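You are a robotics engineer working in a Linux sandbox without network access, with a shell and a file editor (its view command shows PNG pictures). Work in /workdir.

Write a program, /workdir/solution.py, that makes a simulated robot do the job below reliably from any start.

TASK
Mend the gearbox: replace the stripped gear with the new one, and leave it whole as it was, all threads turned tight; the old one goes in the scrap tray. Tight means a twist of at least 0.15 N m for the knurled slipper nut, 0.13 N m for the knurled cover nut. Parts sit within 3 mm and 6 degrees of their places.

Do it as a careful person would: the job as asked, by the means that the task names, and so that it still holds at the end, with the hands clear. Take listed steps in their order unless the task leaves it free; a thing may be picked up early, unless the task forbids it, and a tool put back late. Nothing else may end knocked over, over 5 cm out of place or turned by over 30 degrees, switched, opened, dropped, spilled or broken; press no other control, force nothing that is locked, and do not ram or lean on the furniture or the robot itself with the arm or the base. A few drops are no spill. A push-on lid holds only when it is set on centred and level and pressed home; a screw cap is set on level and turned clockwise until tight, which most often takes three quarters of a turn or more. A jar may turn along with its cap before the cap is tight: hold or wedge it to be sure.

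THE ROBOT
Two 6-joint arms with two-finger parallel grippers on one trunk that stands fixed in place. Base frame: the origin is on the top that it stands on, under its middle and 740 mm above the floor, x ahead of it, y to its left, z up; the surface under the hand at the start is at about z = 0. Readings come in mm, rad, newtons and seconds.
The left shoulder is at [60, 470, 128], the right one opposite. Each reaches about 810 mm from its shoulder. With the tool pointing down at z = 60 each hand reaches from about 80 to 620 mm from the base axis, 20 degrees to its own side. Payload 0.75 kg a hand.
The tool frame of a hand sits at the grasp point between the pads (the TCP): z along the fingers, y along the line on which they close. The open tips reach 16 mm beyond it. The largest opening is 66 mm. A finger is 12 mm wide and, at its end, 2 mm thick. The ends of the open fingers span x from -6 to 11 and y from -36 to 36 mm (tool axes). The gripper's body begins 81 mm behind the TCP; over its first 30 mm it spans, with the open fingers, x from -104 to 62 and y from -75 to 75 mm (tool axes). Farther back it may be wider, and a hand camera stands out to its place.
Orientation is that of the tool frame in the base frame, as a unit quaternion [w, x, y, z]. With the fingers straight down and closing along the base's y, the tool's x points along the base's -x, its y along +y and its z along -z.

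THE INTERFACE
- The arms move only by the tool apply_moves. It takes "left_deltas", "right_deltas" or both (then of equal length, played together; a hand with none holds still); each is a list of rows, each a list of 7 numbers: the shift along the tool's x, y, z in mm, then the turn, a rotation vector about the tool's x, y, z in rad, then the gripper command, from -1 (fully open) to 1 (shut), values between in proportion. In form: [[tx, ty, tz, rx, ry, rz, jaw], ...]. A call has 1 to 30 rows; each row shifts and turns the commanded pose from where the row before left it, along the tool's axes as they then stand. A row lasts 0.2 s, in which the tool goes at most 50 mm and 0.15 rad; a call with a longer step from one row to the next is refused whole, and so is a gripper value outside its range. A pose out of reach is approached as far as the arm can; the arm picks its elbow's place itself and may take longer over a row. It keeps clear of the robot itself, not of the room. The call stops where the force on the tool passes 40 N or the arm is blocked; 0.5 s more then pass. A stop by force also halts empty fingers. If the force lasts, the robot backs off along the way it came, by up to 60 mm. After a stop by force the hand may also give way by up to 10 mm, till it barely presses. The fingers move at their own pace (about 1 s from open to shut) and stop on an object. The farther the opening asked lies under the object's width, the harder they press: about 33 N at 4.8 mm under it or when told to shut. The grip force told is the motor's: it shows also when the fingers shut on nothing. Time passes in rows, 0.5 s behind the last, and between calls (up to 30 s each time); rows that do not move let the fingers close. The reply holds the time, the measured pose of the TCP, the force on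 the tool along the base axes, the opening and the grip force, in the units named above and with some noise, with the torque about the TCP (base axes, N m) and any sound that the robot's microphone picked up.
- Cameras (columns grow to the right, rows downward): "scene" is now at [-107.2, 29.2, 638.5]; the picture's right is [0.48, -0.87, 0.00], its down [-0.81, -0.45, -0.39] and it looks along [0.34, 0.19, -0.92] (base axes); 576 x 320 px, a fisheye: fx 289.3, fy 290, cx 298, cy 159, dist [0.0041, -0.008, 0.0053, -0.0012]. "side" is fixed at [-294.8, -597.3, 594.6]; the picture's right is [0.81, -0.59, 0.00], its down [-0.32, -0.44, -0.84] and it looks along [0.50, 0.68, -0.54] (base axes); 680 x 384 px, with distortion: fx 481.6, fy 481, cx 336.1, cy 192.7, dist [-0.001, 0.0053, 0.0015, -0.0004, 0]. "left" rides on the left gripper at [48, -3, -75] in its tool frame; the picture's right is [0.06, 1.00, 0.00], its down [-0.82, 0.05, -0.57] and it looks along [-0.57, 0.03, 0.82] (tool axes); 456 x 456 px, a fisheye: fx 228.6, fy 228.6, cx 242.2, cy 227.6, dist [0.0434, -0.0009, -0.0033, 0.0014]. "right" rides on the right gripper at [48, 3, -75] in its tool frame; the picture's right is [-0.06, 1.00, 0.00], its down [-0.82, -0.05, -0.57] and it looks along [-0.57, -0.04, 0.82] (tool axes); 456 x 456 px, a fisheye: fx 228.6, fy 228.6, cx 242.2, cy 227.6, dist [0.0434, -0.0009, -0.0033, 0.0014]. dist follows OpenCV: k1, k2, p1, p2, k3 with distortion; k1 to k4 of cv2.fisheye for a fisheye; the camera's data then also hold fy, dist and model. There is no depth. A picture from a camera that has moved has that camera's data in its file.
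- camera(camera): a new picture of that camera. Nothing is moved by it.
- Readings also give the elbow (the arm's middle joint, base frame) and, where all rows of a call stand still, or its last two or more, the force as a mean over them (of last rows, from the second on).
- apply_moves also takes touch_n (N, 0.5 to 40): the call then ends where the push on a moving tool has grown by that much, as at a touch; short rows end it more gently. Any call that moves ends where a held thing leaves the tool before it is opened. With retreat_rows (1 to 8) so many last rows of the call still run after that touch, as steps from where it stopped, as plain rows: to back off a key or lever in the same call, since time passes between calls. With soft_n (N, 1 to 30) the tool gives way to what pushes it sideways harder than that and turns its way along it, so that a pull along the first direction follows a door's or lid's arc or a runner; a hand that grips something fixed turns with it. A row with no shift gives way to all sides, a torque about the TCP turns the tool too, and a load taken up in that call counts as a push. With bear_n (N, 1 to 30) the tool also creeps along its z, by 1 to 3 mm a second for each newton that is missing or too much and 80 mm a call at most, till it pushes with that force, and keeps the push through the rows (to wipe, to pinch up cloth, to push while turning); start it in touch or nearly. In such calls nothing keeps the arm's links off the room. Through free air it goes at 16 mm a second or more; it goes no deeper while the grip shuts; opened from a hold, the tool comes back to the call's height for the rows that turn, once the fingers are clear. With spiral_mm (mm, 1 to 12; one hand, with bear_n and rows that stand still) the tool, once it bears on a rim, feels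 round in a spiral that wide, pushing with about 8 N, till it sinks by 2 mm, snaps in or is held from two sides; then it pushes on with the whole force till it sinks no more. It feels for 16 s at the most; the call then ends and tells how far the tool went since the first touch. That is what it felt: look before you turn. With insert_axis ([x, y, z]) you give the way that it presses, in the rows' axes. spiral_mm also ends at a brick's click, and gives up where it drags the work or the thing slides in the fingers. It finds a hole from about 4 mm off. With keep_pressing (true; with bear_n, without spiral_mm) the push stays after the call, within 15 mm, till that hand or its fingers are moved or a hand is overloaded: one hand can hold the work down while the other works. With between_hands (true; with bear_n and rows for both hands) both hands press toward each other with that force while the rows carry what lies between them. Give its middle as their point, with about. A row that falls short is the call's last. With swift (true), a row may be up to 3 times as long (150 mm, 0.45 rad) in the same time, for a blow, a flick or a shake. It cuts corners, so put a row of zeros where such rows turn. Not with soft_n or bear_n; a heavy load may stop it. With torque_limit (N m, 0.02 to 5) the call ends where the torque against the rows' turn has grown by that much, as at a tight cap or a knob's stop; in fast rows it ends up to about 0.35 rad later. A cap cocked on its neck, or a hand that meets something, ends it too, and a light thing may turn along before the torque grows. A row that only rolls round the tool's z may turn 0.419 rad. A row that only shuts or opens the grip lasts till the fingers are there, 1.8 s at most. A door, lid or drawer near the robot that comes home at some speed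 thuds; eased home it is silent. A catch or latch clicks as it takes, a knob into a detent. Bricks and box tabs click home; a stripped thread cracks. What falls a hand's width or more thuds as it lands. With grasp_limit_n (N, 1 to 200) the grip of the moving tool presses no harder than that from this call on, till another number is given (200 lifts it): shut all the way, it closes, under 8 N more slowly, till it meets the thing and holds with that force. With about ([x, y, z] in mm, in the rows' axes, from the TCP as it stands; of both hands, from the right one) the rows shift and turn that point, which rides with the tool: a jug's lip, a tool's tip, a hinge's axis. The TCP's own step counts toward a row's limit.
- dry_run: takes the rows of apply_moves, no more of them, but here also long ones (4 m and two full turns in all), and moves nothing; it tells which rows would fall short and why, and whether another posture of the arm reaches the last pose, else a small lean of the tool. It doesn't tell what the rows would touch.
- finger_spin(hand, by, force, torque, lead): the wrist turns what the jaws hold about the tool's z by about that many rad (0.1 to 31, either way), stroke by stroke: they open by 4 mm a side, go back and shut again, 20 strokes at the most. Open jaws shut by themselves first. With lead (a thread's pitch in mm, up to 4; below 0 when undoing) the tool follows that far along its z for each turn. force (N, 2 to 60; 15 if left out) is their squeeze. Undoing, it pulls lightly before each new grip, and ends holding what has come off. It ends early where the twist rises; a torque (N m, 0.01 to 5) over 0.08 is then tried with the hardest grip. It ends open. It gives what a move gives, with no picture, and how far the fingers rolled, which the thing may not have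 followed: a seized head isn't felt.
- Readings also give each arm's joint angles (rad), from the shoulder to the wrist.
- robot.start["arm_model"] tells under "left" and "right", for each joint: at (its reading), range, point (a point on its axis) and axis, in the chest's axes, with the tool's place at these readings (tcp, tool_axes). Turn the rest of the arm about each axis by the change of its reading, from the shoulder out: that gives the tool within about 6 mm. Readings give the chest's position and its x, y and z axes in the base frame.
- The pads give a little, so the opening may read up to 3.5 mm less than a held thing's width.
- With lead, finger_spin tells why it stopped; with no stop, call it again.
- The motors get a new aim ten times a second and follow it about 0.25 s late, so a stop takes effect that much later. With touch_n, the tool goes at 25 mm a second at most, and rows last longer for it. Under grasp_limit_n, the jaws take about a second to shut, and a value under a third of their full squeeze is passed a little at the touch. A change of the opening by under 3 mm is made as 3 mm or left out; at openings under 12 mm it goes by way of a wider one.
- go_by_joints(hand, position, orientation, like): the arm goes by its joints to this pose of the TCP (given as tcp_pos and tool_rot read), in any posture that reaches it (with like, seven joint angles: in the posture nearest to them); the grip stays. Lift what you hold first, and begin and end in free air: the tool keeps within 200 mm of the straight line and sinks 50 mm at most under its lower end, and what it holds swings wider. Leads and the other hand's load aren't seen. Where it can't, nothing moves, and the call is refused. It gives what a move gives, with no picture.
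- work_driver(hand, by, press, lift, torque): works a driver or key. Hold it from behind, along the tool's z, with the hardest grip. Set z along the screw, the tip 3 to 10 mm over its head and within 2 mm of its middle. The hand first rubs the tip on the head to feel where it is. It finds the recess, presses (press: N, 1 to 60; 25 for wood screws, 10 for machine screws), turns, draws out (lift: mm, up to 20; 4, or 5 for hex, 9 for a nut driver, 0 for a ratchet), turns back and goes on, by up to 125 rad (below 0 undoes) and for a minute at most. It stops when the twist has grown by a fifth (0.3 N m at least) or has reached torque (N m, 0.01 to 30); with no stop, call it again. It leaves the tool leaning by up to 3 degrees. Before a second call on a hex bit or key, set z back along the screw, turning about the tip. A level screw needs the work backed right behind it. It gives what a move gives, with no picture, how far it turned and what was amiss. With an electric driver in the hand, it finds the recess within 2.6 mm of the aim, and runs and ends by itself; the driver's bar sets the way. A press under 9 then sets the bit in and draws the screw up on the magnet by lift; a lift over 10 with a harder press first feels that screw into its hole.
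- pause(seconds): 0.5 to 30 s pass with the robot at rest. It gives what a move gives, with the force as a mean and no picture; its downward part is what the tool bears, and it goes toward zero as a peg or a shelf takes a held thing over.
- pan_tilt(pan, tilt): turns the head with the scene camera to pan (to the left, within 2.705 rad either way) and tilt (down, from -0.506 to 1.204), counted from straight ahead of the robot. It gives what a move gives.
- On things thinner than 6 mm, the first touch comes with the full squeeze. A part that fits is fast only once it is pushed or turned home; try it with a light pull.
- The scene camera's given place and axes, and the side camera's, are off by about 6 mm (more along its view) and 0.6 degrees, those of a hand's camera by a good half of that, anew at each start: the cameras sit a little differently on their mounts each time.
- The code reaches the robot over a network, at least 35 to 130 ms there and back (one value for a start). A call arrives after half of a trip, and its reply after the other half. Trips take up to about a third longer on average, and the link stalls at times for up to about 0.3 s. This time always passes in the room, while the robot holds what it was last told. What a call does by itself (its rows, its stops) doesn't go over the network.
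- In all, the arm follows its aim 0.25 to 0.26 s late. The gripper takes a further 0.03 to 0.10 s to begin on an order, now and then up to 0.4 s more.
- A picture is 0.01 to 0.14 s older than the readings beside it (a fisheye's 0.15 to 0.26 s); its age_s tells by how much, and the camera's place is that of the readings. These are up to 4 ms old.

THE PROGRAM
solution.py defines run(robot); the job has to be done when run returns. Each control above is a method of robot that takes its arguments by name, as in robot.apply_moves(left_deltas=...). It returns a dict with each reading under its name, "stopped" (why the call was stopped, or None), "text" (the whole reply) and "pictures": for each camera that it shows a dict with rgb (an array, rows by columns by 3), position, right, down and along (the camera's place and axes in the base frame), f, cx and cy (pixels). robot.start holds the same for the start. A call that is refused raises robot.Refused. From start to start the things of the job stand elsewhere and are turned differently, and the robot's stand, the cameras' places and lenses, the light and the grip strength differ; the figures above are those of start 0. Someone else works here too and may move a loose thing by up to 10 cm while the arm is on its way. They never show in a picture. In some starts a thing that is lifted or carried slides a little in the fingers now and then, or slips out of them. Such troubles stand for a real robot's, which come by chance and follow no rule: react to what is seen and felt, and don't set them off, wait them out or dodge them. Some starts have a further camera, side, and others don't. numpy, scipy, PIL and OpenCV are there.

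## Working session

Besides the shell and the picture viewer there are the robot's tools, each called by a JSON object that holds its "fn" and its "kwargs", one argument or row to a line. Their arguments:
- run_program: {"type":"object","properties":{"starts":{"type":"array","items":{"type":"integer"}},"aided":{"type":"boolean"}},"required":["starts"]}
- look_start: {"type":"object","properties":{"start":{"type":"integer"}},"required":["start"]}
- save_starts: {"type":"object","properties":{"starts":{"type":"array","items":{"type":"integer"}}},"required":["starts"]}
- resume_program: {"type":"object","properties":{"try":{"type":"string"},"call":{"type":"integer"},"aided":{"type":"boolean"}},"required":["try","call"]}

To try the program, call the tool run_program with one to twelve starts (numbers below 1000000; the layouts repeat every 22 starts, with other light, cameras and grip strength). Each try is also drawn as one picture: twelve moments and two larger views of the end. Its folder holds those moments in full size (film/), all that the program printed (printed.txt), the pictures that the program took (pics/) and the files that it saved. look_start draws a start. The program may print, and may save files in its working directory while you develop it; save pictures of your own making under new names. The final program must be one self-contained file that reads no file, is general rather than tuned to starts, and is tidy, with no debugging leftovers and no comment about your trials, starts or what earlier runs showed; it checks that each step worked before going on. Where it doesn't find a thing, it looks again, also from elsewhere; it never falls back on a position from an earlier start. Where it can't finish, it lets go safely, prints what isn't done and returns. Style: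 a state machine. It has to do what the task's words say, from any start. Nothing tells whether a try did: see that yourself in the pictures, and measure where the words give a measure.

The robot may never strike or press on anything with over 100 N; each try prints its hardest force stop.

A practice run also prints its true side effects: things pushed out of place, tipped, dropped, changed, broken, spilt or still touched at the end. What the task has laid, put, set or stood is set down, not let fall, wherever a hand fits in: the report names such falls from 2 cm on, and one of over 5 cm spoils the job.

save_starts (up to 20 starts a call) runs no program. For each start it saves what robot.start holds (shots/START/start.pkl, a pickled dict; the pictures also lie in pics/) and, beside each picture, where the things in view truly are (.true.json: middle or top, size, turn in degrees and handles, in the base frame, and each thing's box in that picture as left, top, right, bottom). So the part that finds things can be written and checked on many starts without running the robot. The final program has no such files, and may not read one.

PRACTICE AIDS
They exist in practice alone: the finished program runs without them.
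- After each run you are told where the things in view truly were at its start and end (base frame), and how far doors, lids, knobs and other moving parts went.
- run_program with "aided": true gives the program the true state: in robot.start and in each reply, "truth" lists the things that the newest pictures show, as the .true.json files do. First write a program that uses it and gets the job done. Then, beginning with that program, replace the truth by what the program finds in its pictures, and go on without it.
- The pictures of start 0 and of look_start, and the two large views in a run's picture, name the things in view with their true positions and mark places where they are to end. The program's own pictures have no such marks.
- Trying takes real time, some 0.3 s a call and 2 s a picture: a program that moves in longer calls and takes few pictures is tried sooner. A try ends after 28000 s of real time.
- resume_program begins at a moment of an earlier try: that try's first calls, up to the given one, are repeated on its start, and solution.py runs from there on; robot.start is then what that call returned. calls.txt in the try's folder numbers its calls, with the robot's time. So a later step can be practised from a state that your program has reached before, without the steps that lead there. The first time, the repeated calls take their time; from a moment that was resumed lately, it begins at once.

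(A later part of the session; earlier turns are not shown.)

View /tmp/s.png

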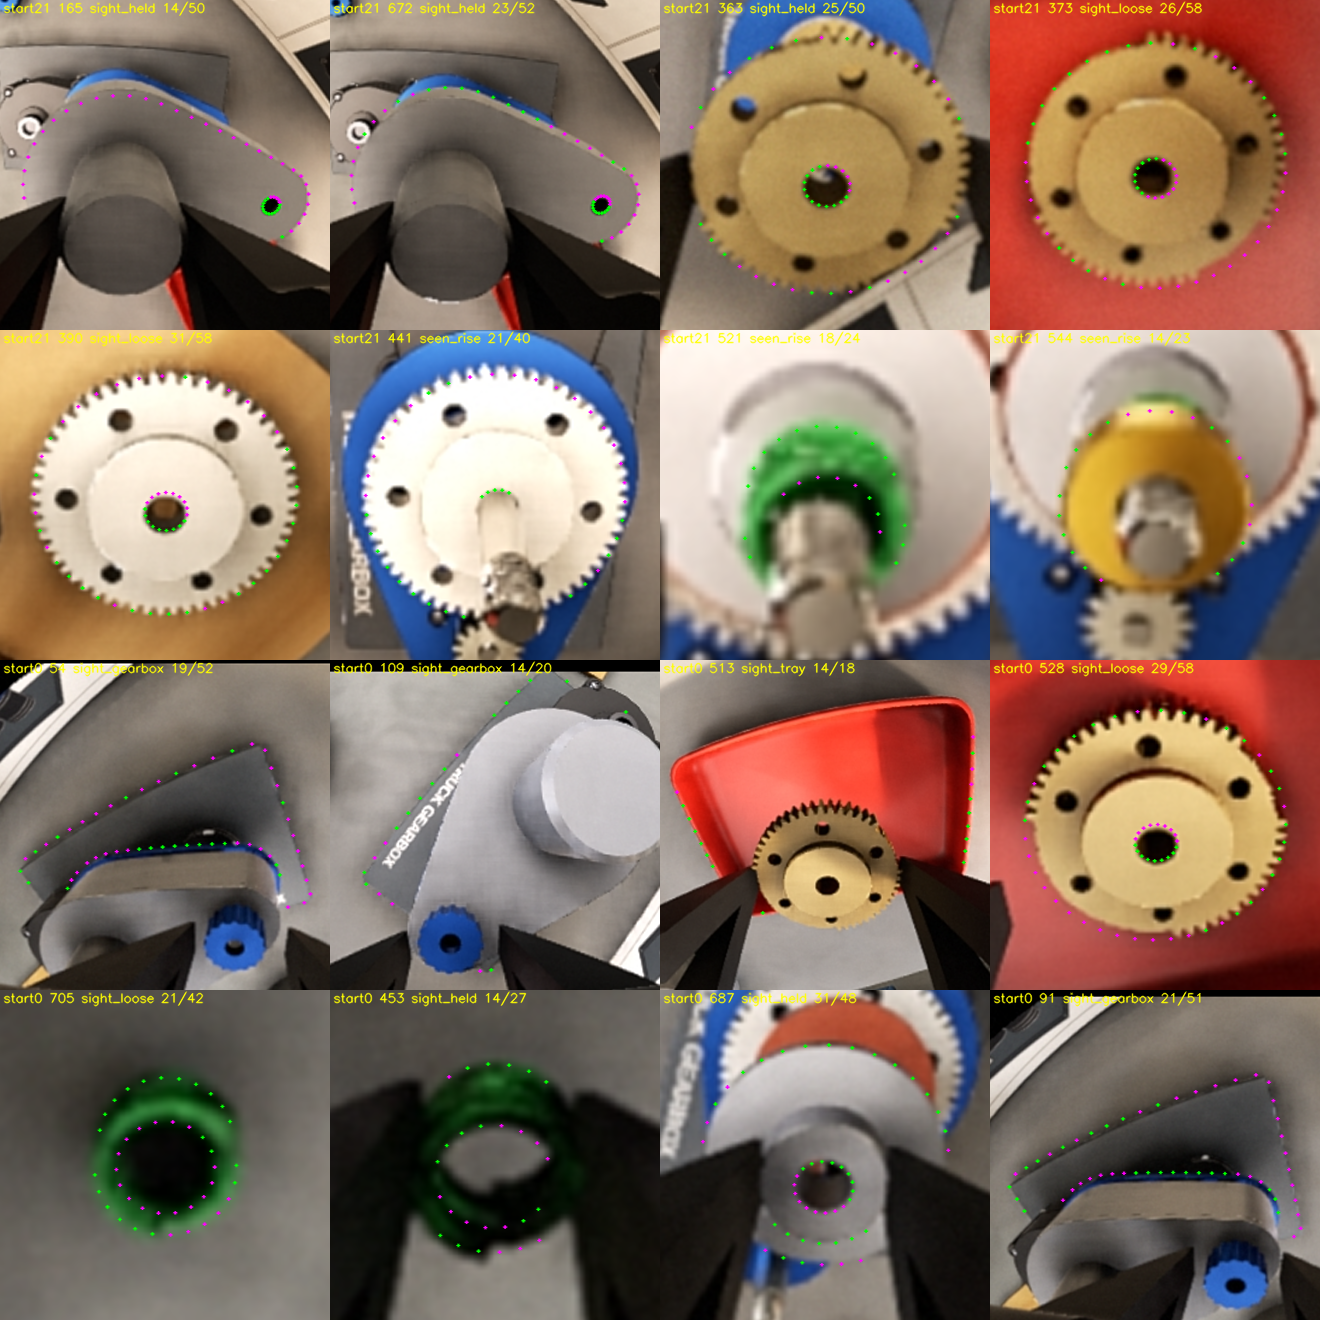

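```bash
cd /workdir/runs/032_start13; cut -c1-120 log.txt | grep -v "tint\|view" | awk '/== /{p=0} /survey|take_off|set_down (cover|stripped)|pick_up new/{p=1} p' | head -90; grep "box\|turn" log.txt | head -130 | awk '/turn/{t=$0} /box/{ if (++k%4==0) print $0, "|", t}' | cut -c1-170
```

```text
   0 == survey None t=0
  45     refine 0.38 ['[0.1 -0.6 1.2 -0.0 -0.2 -2.0]', '[-0.6 0.1 -0.1 1.6 1.1 -1.4]']
  45     refine 0.38 ['[0.1 -0.6 1.2 -0.0 -0.2 -2.0]', '[-0.5 0.1 -0.1 1.6 1.1 -1.3]']
  45     gearbox [-2.9 0.8 -0.1]
  45     board [-3.1 1.6 -179.7]
  45     tray [-4.2 1.1 -179.8]
  45     leaflet [-11.1 -2.3 -0.1]
 371 == set_down cover nut t=608
 373     held 35/38 [-0.0 -0.3 -0.1] [0.6 -0.0 4.2] tilt 1.0 gap 18.6 foot 27.1  T[351, -155] y118 t0 z[27.0, 40.0]
 375     press 6.0 -> 5.8 foot 0.3 off [-38.2 -144.7] [-0.7, -0.8, -0.4]
 376     press 6.0 -> 0.3 foot 0.0 off [-38.0 -144.3] [-4.6, -4.4, 6.5]
 379     loose 44/46 [0.6 0.9 0.0] [346.1 -152.7 0.0] T[349, -154] y119 t0 z[0.0, 13.0]
 379 == take_off cover t=624
 382     box 62/78 [-0.5 -1.0 0.4] z0.1 T[418, -61] y123 t
 384     box 53/73 [0.4 0.5 -0.4] z0.0 T[418, -61] y123 t
 386     grasp miss [0.6 0.1 -0.8 0.2 -0.1 -0.0] gap 32.5 22.1
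 388     held 24/53 [0.8 -0.9 -0.1] [10.1 -0.7 51.0] tilt 0.3 gap 32.5 foot 146.9  T[405, -43] y122 t1 z[147.0, 220.0]
 388     grip right [-90.0 -9.0 0.0] onward True
 388 == set_down cover t=640
 390     held 29/53 [-0.3 0.6 0.1] [9.8 -0.1 51.1] tilt 1.1 gap 32.5 foot 25.8  T[508, -195] y122 t0 z[26.0, 98.0]
 392     press 6.0 -> 5.9 foot 0.7 off [100.7 -152.2] [-6.0, -3.0, -2.4]
 393     press 6.0 -> 0.2 foot 0.5 off [101.2 -151.6] [-0.7, -1.7, 1.9]
 396     loose 40/62 [0.6 -0.5 0.5] [515.7 -208.9 0.0] T[507, -194] y123 t0 z[0.0, 72.0]
 492 == take_off collar t=896
 496     box 79/109 [0.2 1.8 -0.3] z-0.2 T[415, -61] y125 t
 498     box 75/105 [-0.1 0.0 0.1] z-0.2 T[415, -61] y125 t
 501     grasp miss [0.3 0.4 0.5 0.1 -0.1 -0.1] gap 18.6 21.7
 503     held 24/35 [0.6 -0.6 -0.0] [-0.3 -0.2 1.9] tilt 0.4 gap 18.6 foot 143.4  T[414, -57] y126 t1 z[143.0, 151.0]
 503     grip right [15.0 0.0 0.0] onward True
 511 == take_off spring t=933
 514     box 79/108 [0.0 0.3 -0.0] z-0.2 T[415, -61] y125 t
 516     box 69/98 [-0.0 -0.2 -0.0] z-0.3 T[415, -61] y125 t
 519     grasp miss [0.5 0.0 -0.2 0.0 -0.1 0.0] gap 13.9 22.1
 521     held 19/32 [0.8 -0.3 0.1] [-0.6 0.1 3.9] tilt 0.2 gap 13.9 foot 144.7  T[413, -58] y126 t0 z[145.0, 158.0]
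 521     grip right [15.0 0.0 0.0] onward True
 529 == take_off pressure plate t=964
 532     box 86/116 [-0.0 -0.3 0.1] z-0.2 T[415, -61] y125 t
 534     box 64/85 [-0.3 -0.1 0.2] z-0.1 T[415, -61] y125 t
 537     grasp miss [0.2 0.1 -0.7 -0.0 0.1 -0.0] gap 19.1 22.0
 539     held 45/48 [0.1 -0.3 0.3] [-1.0 -0.1 5.6] tilt 1.0 gap 19.1 foot 140.4  T[412, -59] y126 t0 z[141.0, 152.0]
 539     grip right [30.0 0.0 0.0] onward True
 548 == take_off friction disc t=1000
 551     box 81/122 81/122 [0.3 0.3 -0.1] z-0.2 T[415, -61] y125 t
 553     box 59/89 59/89 [-0.8 -0.5 0.4] z-0.3 T[415, -61] y125 t
 557     grasp miss [0.9 0.6 0.8 -0.0 -0.0 -0.0] gap 38.6 22.8
 559     held 43/44 [0.2 -1.1 0.3] [-1.1 -0.0 0.6] tilt 0.9 gap 38.6 foot 144.4  T[414, -58] y126 t0 z[145.0, 149.0]
 559     grip right [15.0 0.0 0.0] onward True
 567 == take_off stripped gear t=1038
 571     box 70/75 [1.6 -2.3 -0.2] z0.0 T[415, -61] y125 t
 573     box 41/50 [0.5 -0.2 0.1] z-0.1 T[415, -61] y125 t
 575     grasp miss [0.5 -0.3 0.7 -0.1 -0.1 -0.0] gap 55.1 22.5
 577     held 23/48 [1.0 0.4 -0.3] [4.0 0.1 4.5] tilt 0.7 gap 55.1 foot 141.4  T[413, -59] y126 t0 z[142.0, 154.0]
 577     grip left [180.0 -24.0 0.0] onward False
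 577 == set_down stripped gear t=1060
 579     held 19/49 [0.0 0.0 0.0] [4.0 0.1 4.5] tilt 0.3 gap 55.1 foot 63.1 ASKEW T[434, 180] y142 t0 z[65.0, 77.0]
 579     tray 17/30 [-0.4 0.4 1.7]
 582     press 6.0 -> 6.2 foot 3.3 off [19.5 239.4] [-2.4, 0.6, -2.1]
 583     press 6.0 -> 0.5 foot 2.8 off [20.9 238.2] [-0.7, 0.7, 1.9]
 586     ! sight_loose it is not where it was [(25, 58)]
 586   TROUBLE it is not where it was
 594 == pick_up new gear t=1092
 598     loose 32/58 [0.3 -0.5 0.0] [407.4 -362.7 6.0] T[411, -364] y95 t0 z[6.0, 18.0]
 600     ! sight_loose it is not where it was [(29, 58)]
 600   TROUBLE it is not where it was
 600     grip right [15.0 0.0 0.0] onward False
 606 == pick_up new gear t=1116
 609     loose 36/58 [0.5 -0.0 0.0] [407.5 -362.8 6.0] T[411, -364] y95 t0 z[6.0, 18.0]
 611     ! sight_loose it is not where it was [(30, 58)]
 611   TROUBLE it is not where it was
 611     grip right [15.0 0.0 0.0] onward False
 617 == pick_up new gear t=1134
 620     ! sight_loose it is not where it was [(30, 58)]
 620   TROUBLE it is not where it was
 620     grip right [15.0 0.0 0.0] onward False
 625 == pick_up new gear t=1148
 628     loose 35/58 [0.8 0.1 0.0] [407.5 -362.6 6.0] T[411, -364] y95 t0 z[6.0, 18.0]
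 630     ! sight_loose it is not where it was [(28, 58)]
 630   TROUBLE it is not where it was
 630     grip right [15.0 0.0 0.0] onward False
 636 == pick_up new gear t=1166
 639     loose 34/58 [0.4 -0.3 0.0] [407.4 -363.0 6.0] T[411, -364] y95 t0 z[6.0, 18.0]
 641     ! sight_loose it is not where it was [(31, 58)]
 641   TROUBLE it is not where it was
 641     grip right [15.0 0.0 0.0] onward False
  61     box 30/47 29/47 [0.2 -0.5 -0.2] z0.1 T[427, -59] y117 t |   58     turn 1.00 rise 0.16 twist 0.02 gap 19.1 grip 22.0 [8.4, 10.7, 7.2] 
  91     box 36/52 27/49 [-0.3 -0.5 0.0] z0.0 T[427, -59] y117 t |   88     turn 1.00 rise 0.80 twist 0.04 gap 18.8 grip 22.6 [9.5, 14.0, 5.2] 
 123     box 33/49 27/48 [0.0 -0.2 -0.0] z-0.0 T[427, -59] y117 t |  120     turn 1.00 rise 1.43 twist 0.01 gap 18.6 grip 22.2 [7.5, 10.2, 3.4] 
 158     box 35/47 [-0.1 0.2 0.1] z0.1 T[426, -59] y118 t |  155     turn 1.00 rise 2.07 twist -0.04 gap 18.8 grip 22.1 [-8.2, -9.7, -2.4] 
 191     box 34/49 34/49 [0.1 0.5 -0.1] z0.0 T[425, -59] y118 t |  188     turn 1.00 rise 2.71 twist -0.03 gap 19.1 grip 22.1 [6.8, 10.1, 0.9] 
 221     box 35/48 [0.2 0.0 0.0] z0.0 T[425, -59] y118 t |  217     turn 1.00 rise 3.34 twist -0.03 gap 18.6 grip 21.8 [-4.9, -5.9, -1.2] 
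 260     box 36/54 28/51 [-1.0 -0.0 0.6] z0.0 T[423, -60] y120 t |  256     turn 1.00 rise 3.98 twist 0.04 gap 18.6 grip 22.5 [3.1, 4.6, -1.2] 
 295     box 36/52 32/49 [-0.2 0.2 0.0] z0.1 T[422, -60] y121 t |  291     turn 1.00 rise 4.62 twist 0.04 gap 18.8 grip 22.3 [0.1, 1.0, -0.2] 
 325     box 33/49 33/49 [0.0 0.6 -0.0] z0.0 T[419, -60] y122 t |  321     turn 1.00 rise 5.26 twist 0.00 gap 19.1 grip 22.3 [3.7, 5.7, 1.7] 
 364     box 34/52 35/52 [-0.5 -0.2 0.5] z0.0 T[418, -61] y123 t |  360     turn 1.00 rise 5.89 twist -0.00 gap 18.6 grip 22.3 [-6.7, -7.0, -0.8] 
 401     box 50/67 [0.3 0.0 0.0] z-0.1 T[418, -61] y123 t |  367     turn 1.00 rise 6.05 twist -0.01 gap 18.6 grip 21.8 [3.7, 4.8, 1.1] 
 444     box 50/64 [0.2 -0.3 0.0] z-0.1 T[416, -61] y124 t |  439     turn 5.40 rise 4.30 twist -0.01 gap 21.5 grip 21.8 [7.3, 8.6, 6.9] 
 496     box 79/109 [0.2 1.8 -0.3] z-0.2 T[415, -61] y125 t |  479     turn 5.40 rise 7.88 twist -0.00 gap 21.5 grip 21.9 [0.8, 0.7, 1.1] 
 532     box 86/116 [-0.0 -0.3 0.1] z-0.2 T[415, -61] y125 t |  479     turn 5.40 rise 7.88 twist -0.00 gap 21.5 grip 21.9 [0.8, 0.7, 1.1] 
 571     box 70/75 [1.6 -2.3 -0.2] z0.0 T[415, -61] y125 t |  479     turn 5.40 rise 7.88 twist -0.00 gap 21.5 grip 21.9 [0.8, 0.7, 1.1] 
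```

```bash
cd /workdir/dev; ls -la . src; wc -l src/*; cat build.sh; cat src/10_math.py src/20_arm.py
```

```text
.:
total 192
drwxr-xr-x 4 agent agent  4096 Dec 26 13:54 .
drwxr-xr-x 7 agent agent  4096 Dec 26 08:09 ..
-rw-r--r-- 1 agent agent  3355 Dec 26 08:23 ba0.py
-rwxr-xr-x 1 agent agent    96 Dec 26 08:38 build.sh
-rw-r--r-- 1 agent agent  1087 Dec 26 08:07 cam.py
-rw-r--r-- 1 agent agent  1992 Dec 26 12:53 devlib.py
-rw-r--r-- 1 agent agent  1938 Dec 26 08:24 em0.py
-rw-r--r-- 1 agent agent   376 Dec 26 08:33 fg0.py
-rw-r--r-- 1 agent agent  2555 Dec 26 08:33 fg1.py
-rw-r--r-- 1 agent agent  8311 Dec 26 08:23 fit0.py
-rw-r--r-- 1 agent agent   752 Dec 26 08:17 fr1.py
-rw-r--r-- 1 agent agent   930 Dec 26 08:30 fr2.py
-rw-r--r-- 1 agent agent   509 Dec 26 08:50 fr3.py
-rw-r--r-- 1 agent agent  1510 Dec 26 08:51 fr4.py
-rw-r--r-- 1 agent agent   480 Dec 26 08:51 fr5.py
-rw-r--r-- 1 agent agent  1107 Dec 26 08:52 fr6.py
-rw-r--r-- 1 agent agent  1456 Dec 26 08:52 fr7.py
-rw-r--r-- 1 agent agent   420 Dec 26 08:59 fr8.py
-rw-r--r-- 1 agent agent  2409 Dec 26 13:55 fv.py
-rw-r--r-- 1 agent agent  6569 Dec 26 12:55 harness.py
-rw-r--r-- 1 agent agent  3954 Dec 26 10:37 kf0.py
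-rw-r--r-- 1 agent agent  1558 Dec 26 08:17 kin.py
-rw-r--r-- 1 agent agent  1588 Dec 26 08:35 lay.py
-rw-r--r-- 1 agent agent   157 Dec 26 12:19 lib.py
-rw-r--r-- 1 agent agent  1968 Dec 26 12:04 m.py
-rw-r--r-- 1 agent agent  1147 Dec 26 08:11 ov1.py
-rw-r--r-- 1 agent agent  1367 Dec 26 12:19 pm0.py
-rw-r--r-- 1 agent agent  2298 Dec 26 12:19 pm1.py
-rw-r--r-- 1 agent agent   943 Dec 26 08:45 rep.py
-rw-r--r-- 1 agent agent  1402 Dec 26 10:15 rep2.py
-rw-r--r-- 1 agent agent  1301 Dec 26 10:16 rep3.py
-rw-r--r-- 1 agent agent  1770 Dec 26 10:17 rep4.py
-rw-r--r-- 1 agent agent   975 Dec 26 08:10 sheet.py
drwxr-xr-x 2 agent agent  4096 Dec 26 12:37 src
drwxr-xr-x 2 agent agent  4096 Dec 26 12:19 src_old
-rw-r--r-- 1 agent agent  1381 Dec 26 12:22 st0.py
-rw-r--r-- 1 agent agent   553 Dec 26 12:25 t_leaf.py
-rw-r--r-- 1 agent agent  2690 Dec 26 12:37 t_mock.py
-rw-r--r-- 1 agent agent  1537 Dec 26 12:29 t_plan.py
-rw-r--r-- 1 agent agent   797 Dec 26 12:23 t_scene.py
-rw-r--r-- 1 agent agent   803 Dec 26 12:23 t_scene2.py
-rw-r--r-- 1 agent agent 14040 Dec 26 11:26 x1.py

src:
total 100
drwxr-xr-x 2 agent agent  4096 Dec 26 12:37 .
drwxr-xr-x 4 agent agent  4096 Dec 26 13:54 ..
-rw-r--r-- 1 agent agent  2816 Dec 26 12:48 10_math.py
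-rw-r--r-- 1 agent agent 11720 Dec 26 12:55 20_arm.py
-rw-r--r-- 1 agent agent 17019 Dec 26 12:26 30_vision.py
-rw-r--r-- 1 agent agent  6958 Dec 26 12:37 40_models.py
-rw-r--r-- 1 agent agent  4263 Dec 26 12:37 50_survey.py
-rw-r--r-- 1 agent agent 11755 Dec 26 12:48 60_plan.py
-rw-r--r-- 1 agent agent 24857 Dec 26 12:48 70_job.py
   99 src/10_math.py
  256 src/20_arm.py
  341 src/30_vision.py
  132 src/40_models.py
   85 src/50_survey.py
  218 src/60_plan.py
  540 src/70_job.py
 1671 total
#!/bin/bash
# build.sh extra files...
cd /workdir/dev; cat src/*.py "$@" > /workdir/solution.py
"""Replace the stripped gear of the gearbox with the new one.

The scene camera finds the things roughly. The hand cameras then calibrate the arms against them and
guide every grip. A state machine takes the parts off one by one, lays them on the table, swaps the
gear and builds the stack up again. Lengths are in mm, angles in rad.
"""
import time
from collections import Counter, namedtuple
from contextlib import suppress
from itertools import islice, product

import cv2
import numpy as np
from scipy.ndimage import gaussian_filter, gaussian_filter1d, map_coordinates
from scipy.optimize import least_squares
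from scipy.spatial.transform import Rotation

UP = np.array([0.0, 0.0, 1.0])
DEG = np.pi / 180


class Trouble(Exception):
    """A step did not work."""


class Moved(Trouble):
    """One of the large things is not where it was."""


# ---------------------------------------------------------------- geometry

def rot(vector):
    return cv2.Rodrigues(np.asarray(vector, float))[0]


def rotvec(matrix):
    return cv2.Rodrigues(np.ascontiguousarray(matrix))[0].ravel()


def wrap(angle):
    return (angle + np.pi) % (2 * np.pi) - np.pi


def nearest_rotation(matrix):
    u, _, vt = np.linalg.svd(matrix)
    return u @ vt


def length(vector):
    return float(np.linalg.norm(vector))


class Pose:
    """A rigid frame: origin p in mm, axes in the columns of R."""

    def __init__(self, p=(0, 0, 0), R=None):
        self.p = np.array(p, float)
        self.R = np.eye(3) if R is None else R

    @staticmethod
    def upright(x, y, z=0.0, yaw=0.0):
        return Pose((x, y, z), rot(UP * yaw))

    def __mul__(self, other):
        return Pose(self.p + self.R @ other.p, self.R @ other.R)

    def __call__(self, points):
        return np.asarray(points, float) @ self.R.T + self.p

    def inv(self):
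        return Pose(-self.R.T @ self.p, self.R.T)

    def shifted(self, shift):
        return Pose(self.p + shift, self.R)

    def nudged(self, step):
        """Shifted by step[:3] and turned about its own origin by step[3:], in the outer axes."""
        return Pose(self.p + step[:3], rot(step[3:]) @ self.R)

    def turned(self, angle, centre):
        """Turned about the upright through the centre."""
        turn = rot(UP * angle)
        return Pose(centre + turn @ (self.p - centre), turn @ self.R)

    def step_to(self, other):
        return np.r_[other.p - self.p, rotvec(other.R @ self.R.T)]

    @property
    def yaw(self):
        return np.arctan2(-self.R[0, 1], self.R[1, 1])

    @property
    def tilt(self):
        return np.arccos(min(1.0, abs(self.R[2, 2])))


def grip_axes(yaw, lean=0.0):
    """Tool axes with the fingers down, leaning about the level line on which they close."""
    return rot(UP * yaw) @ rot((0, lean, 0)) @ np.diag([-1.0, 1.0, -1.0])


# ---------------------------------------------------------------- the arms

JOINTS = [0, 1, 3, 4, 5, 6]
TIP = Pose((2.5, 0, 16))        # the middle between the fingertips, from the TCP
WRIST = Pose((-2.5, 0, -216))   # from the fingertips
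WIDEST = 66.0
FULL_GRIP = 200
BASE_TURN_LIMIT = 1.33          # beyond it the arm would meet the trunk
WRIST_REACH = 596.0
CRANK = 11.3 * DEG


class Arm:
    """One arm. Its poses are those of the fingertips, corrected by the calibration."""

    def __init__(self, robot, side):
        self.robot, self.side = robot, side
        model = robot.start['arm_model'][side]
        chest = np.array(robot.start['chest position'], float)
        self.home = np.array(model['at'])[JOINTS]
        self.range = np.array(model['range'])[JOINTS]
        self.axes = np.array(model['axis'])[JOINTS]
        self.axes /= np.linalg.norm(self.axes, axis=1)[:, None]
        self.pivots = np.array(model['point'])[JOINTS] + chest
        self.tool = Pose(model['tcp'] + chest, nearest_rotation(np.array(model['tool_axes']).T))
        self.shoulder = self.pivots[1]
        self.sign = np.sign(self.shoulder[1])
        self.offset = np.zeros(6)       # true joint angles less the read ones
        self.mount = None               # the camera's pose from the fingertips
        self.rest = Pose((290, self.sign * 385, 250), grip_axes(-self.sign * 0.35))
        self.jaw, self.stalled = -1.0, False
        self.read(robot.start)
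        self.aim, self.sent = self.q.copy(), self.tcp

    # -- kinematics

    def chain(self, q):
        """The TCP's pose at joint angles q, and each joint's axis and pivot."""
        R, t = np.eye(3), np.zeros(3)
        axes, pivots = np.empty((6, 3)), np.empty((6, 3))
        for i, turn in enumerate(q - self.home):
            axes[i], pivots[i] = R @ self.axes[i], R @ self.pivots[i] + t
            R = R @ rot(self.axes[i] * turn)
            t = pivots[i] - R @ self.pivots[i]
        return Pose(t, R) * self.tool, axes, pivots

    def jacobian(self, q, point=TIP):
        tcp, axes, pivots = self.chain(q)
        pose = tcp * point
        return pose, np.vstack([np.cross(axes, pose.p - pivots).T, axes.T])

    def pose_at(self, q):
        return self.chain(q + self.offset)[0] * TIP

    @property
    def pose(self):
        return self.pose_at(self.q)

    def links(self, q):
        """Points along the upper arm, which is cranked at the elbow, and along the forearm."""
        _, axes, (_, shoulder, elbow, _, wrist, _) = self.chain(q + self.offset)
        crank = shoulder + 0.98 * rot(-CRANK * axes[1]) @ (elbow - shoulder)
        return np.vstack([np.linspace(shoulder, crank, 20), np.linspace(elbow, wrist, 14)])

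    def bearing(self, point):
        return np.arctan2(point[1] - self.shoulder[1], point[0] - self.shoulder[0])

    def roll(self, pose):
        """How far the hand is turned at the pose from pointing away from the shoulder."""
        return wrap(pose.yaw - self.bearing(pose(WRIST.p)))

    def turn_to(self, target):
        """The turn about the upright from the hand's pose to the target, by the way that the wrist allows."""
        at = self.pose
        return self.roll(target) + self.bearing(target(WRIST.p)) - self.roll(at) - self.bearing(at(WRIST.p))

    def spare(self, pose):
        """How far inside the arm's reach the pose lies."""
        wrist = pose(WRIST.p)
        out = length((wrist - self.shoulder)[:2])
        base_turn = -self.sign * self.bearing(wrist) - self.offset[0]
        return min((BASE_TURN_LIMIT - base_turn) * out, WRIST_REACH - length(wrist - self.shoulder), out - 120)

    def solve(self, pose, seed=None):
        """Joint readings that put the fingertips at the pose, or None if it is out of reach."""
        if self.spare(pose) < -15:
            return None
        if seed is None:
            q = np.array([-self.sign * self.bearing(pose(WRIST.p)), 0.3, 1.1, 0, 1.7, 0])
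            tcp, axes, _ = self.chain(q)
            q[5] = rotvec(pose.R @ tcp.R.T) @ axes[5]
        else:
            q = seed + self.offset
        for _ in range(40):
            at, J = self.jacobian(q)
            step = np.linalg.lstsq(J, at.step_to(pose), rcond=None)[0]
            size = np.abs(step).max()
            q += step * min(1.0, 0.3 / (size + 1e-12))
            if size < 1e-5:
                q -= self.offset
                return q if self.within_range(q) else None
        return None

    def within_range(self, q):
        return np.all(q > self.range[:, 0] + 0.03) and np.all(q < self.range[:, 1] - 0.03)

    def read(self, reply):
        """Take in the readings; the TCP's pose refines the rounded joint angles."""
        self.reply = reply
        w, x, y, z = reply[self.side + '_tool_rot']
        self.tcp = Pose(reply[self.side + '_tcp_pos'], Rotation.from_quat([x, y, z, w]).as_matrix())
        q = np.array(reply[self.side + '_joint angles'])[JOINTS]
        at, J = self.jacobian(q, Pose())
        weight = 1 / np.array([0.12] * 3 + [0.001] * 3)
        system = np.vstack([J * weight[:, None], np.eye(6) / 0.0006])
        self.q = q + np.linalg.lstsq(system, np.r_[at.step_to(self.tcp) * weight, np.zeros(6)], rcond=None)[0]
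        self.gap = reply[self.side + '_finger_gap']
        self.twist = -self.tcp.R[:, 2] @ reply[self.side + '_torque']      # counterclockwise from above

    # -- motion

    def friction(self, q):
        """The middle and the half width of the band in which each joint rests behind its aim."""
        reach = np.linalg.norm((self.chain(q)[2][4] - self.shoulder)[:2]) / 400
        return np.array([0, -7.5 * reach, 0, 0, 0, 0]) / 1000, np.array([2, 10.5 * reach, 5.4, 1.7, 1.7, 2]) / 1000

    def send(self, aims, **options):
        """Play joint aims, a row each, or more where the step is long. False after a stop on torque."""
        rows, aim = [], self.aim
        for goal in aims:
            step = self.chain(aim)[0].step_to(self.chain(goal)[0])
            count = int(max(length(step[:3]) / 45, length(step[3:]) / 0.145)) + 1
            rows += [aim + (goal - aim) * (i + 1) / count for i in range(count)]
            aim = goal
        for first in range(0, len(rows), 30):
            deltas = []
            for aim in rows[first:first + 30]:
                tcp = self.chain(aim)[0]
                step = self.sent.inv() * tcp
                deltas.append([float(v) for v in (*step.p, *rotvec(step.R), self.jaw)])
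                self.aim, self.sent = aim, tcp
            self.read(self.robot.apply_moves(**{self.side + '_deltas': deltas}, **options))
            stopped = self.reply['stopped']
            if stopped:
                self.aim, self.sent = self.q.copy(), self.tcp
                if 'torque' not in stopped:
                    raise Trouble(stopped)
                return False
        return True

    def follow(self, path, free=True, **options):
        """Run through joint readings, with the aim led by the friction of each joint that moves.

        In free air, where the arm stops tells how far the command has drifted from our record of it.
        """
        steps = np.diff([self.q, *path], axis=0)
        aims, way, steady = [], np.zeros(6), np.zeros(6)
        for i, q in enumerate(path):
            ahead = steps[i:i + 3].sum(0)
            now = np.where(np.abs(ahead) > 3e-4, np.sign(ahead), way)
            steady = np.where(now * way < 0, -3, steady + 1)
            way = now
            sag, band = self.friction(q)
            aims.append(q + sag + way * band)
        aims += aims[-1:] * (3 if np.abs(steps.sum(0)).max() > 0.02 else 2)
        done = self.send(aims + [q + sag], **options)
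        if done and free:
            lag = q + way * band - self.q
            drift = np.where((steady > 0) & (way != 0), 0.75 * (lag - way * band), lag - np.clip(lag, -band, band))
            self.aim = self.aim - drift
            self.sent = self.chain(self.aim)[0]
        return done

    def track(self, poses):
        path, q = [], self.q
        for pose in poses:
            q = self.solve(pose, q)
            if q is None:
                raise Trouble(f'the {self.side} hand cannot reach {np.round(pose.p)}')
            path.append(q)
        return path

    def line(self, targets, step):
        """Poses on the way through the targets; the wrist goes straight and the hand keeps its lean."""
        poses, at = [], self.pose
        for target in targets:
            first, last = at(WRIST.p), target(WRIST.p)
            turn = self.roll(target) + self.bearing(last) - self.roll(at) - self.bearing(first)
            tilt = rotvec(rot(-UP * turn) @ target.R @ at.R.T)
            count = int(max(length(target.p - at.p) / step, abs(turn) / 0.13, length(tilt) / 0.1)) + 1
            for share in np.arange(1, count + 1) / count:
                axes = rot(UP * turn * share) @ rot(tilt * share) @ at.R
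                poses.append(Pose(first + (last - first) * share, axes) * WRIST.inv())
            at = target
        return poses

    def move(self, *targets, step=30.0, free=True):
        self.follow(self.track(self.line(targets, step)), free)

    def at_height(self, z, pose=None):
        """The pose at that height, or as high as the arm reaches there."""
        pose = pose or self.pose
        lowest = min(z, pose.p[2])
        while z > lowest and self.spare(Pose([*pose.p[:2], z], pose.R)) < 0:
            z -= 2
        return Pose([*pose.p[:2], z], pose.R)

    def centre(self, target, within, tries):
        """In free air, work off what is left of the way to the target."""
        for _ in range(tries):
            at, J = self.jacobian(self.q + self.offset)
            miss = at.step_to(target)
            if length(miss[:3]) > 8:
                raise Trouble(f'something is in the way of the {self.side} hand')
            if length(miss[:2]) < within and abs(miss[2]) < 1.2 and length(miss[3:]) < 0.014:
                return
            step = np.linalg.solve(J, miss)
            step[3:] *= np.abs(step[3:]) > 0.007
            miss[2] *= abs(miss[2]) > 0.8
            step[:3] = np.linalg.solve(J[:3, :3], miss[:3] - J[:3, 3:] @ step[3:])
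            step[:3] *= np.abs(step[:3]) * np.linalg.norm(J[:3, :3], axis=0) > within / 1.8
            self.follow([self.q + step])

    def press(self, depth):
        """Sink by the soft shoulder joint alone, which bears with a few newtons at most. Gives the way made."""
        at, J = self.jacobian(self.q + self.offset)
        step = np.eye(6)[1] * -depth / J[2, 1]
        self.follow([self.q + step * share for share in (1 / 3, 2 / 3, 1)], free=False)
        return at.p[2] - self.pose.p[2]

    def turn(self, angle, centre, rise=0.0, step=0.135, free=False, **options):
        """Turn the hand about the upright through the centre. Gives the angle made."""
        at, count = self.pose, int(abs(angle) / step) + 1
        shares = np.arange(1, count + 1) / count
        path = self.track([at.turned(angle * share, centre).shifted(UP * rise * share) for share in shares])
        self.stalled = not self.follow(path, free, **options)
        return -self.turn_to(at)

    def open(self, gap):
        self.jaw = float(np.clip(1 - 2 * gap / WIDEST, -1, 1))
        self.send([self.aim])

    def shut(self, force=FULL_GRIP):
        self.jaw = 1.0
        self.send([self.aim], grasp_limit_n=force)

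    def look(self):
        time.sleep(0.2)
        shot = Shot(self.robot.camera(camera=self.side)['pictures'][self.side])
        if self.mount is None:
            self.mount = (self.tcp * TIP).inv() * shot.camera
        shot.camera = self.pose * self.mount
        shot.mask_hand(self.mount, self.gap)
        return shot
```

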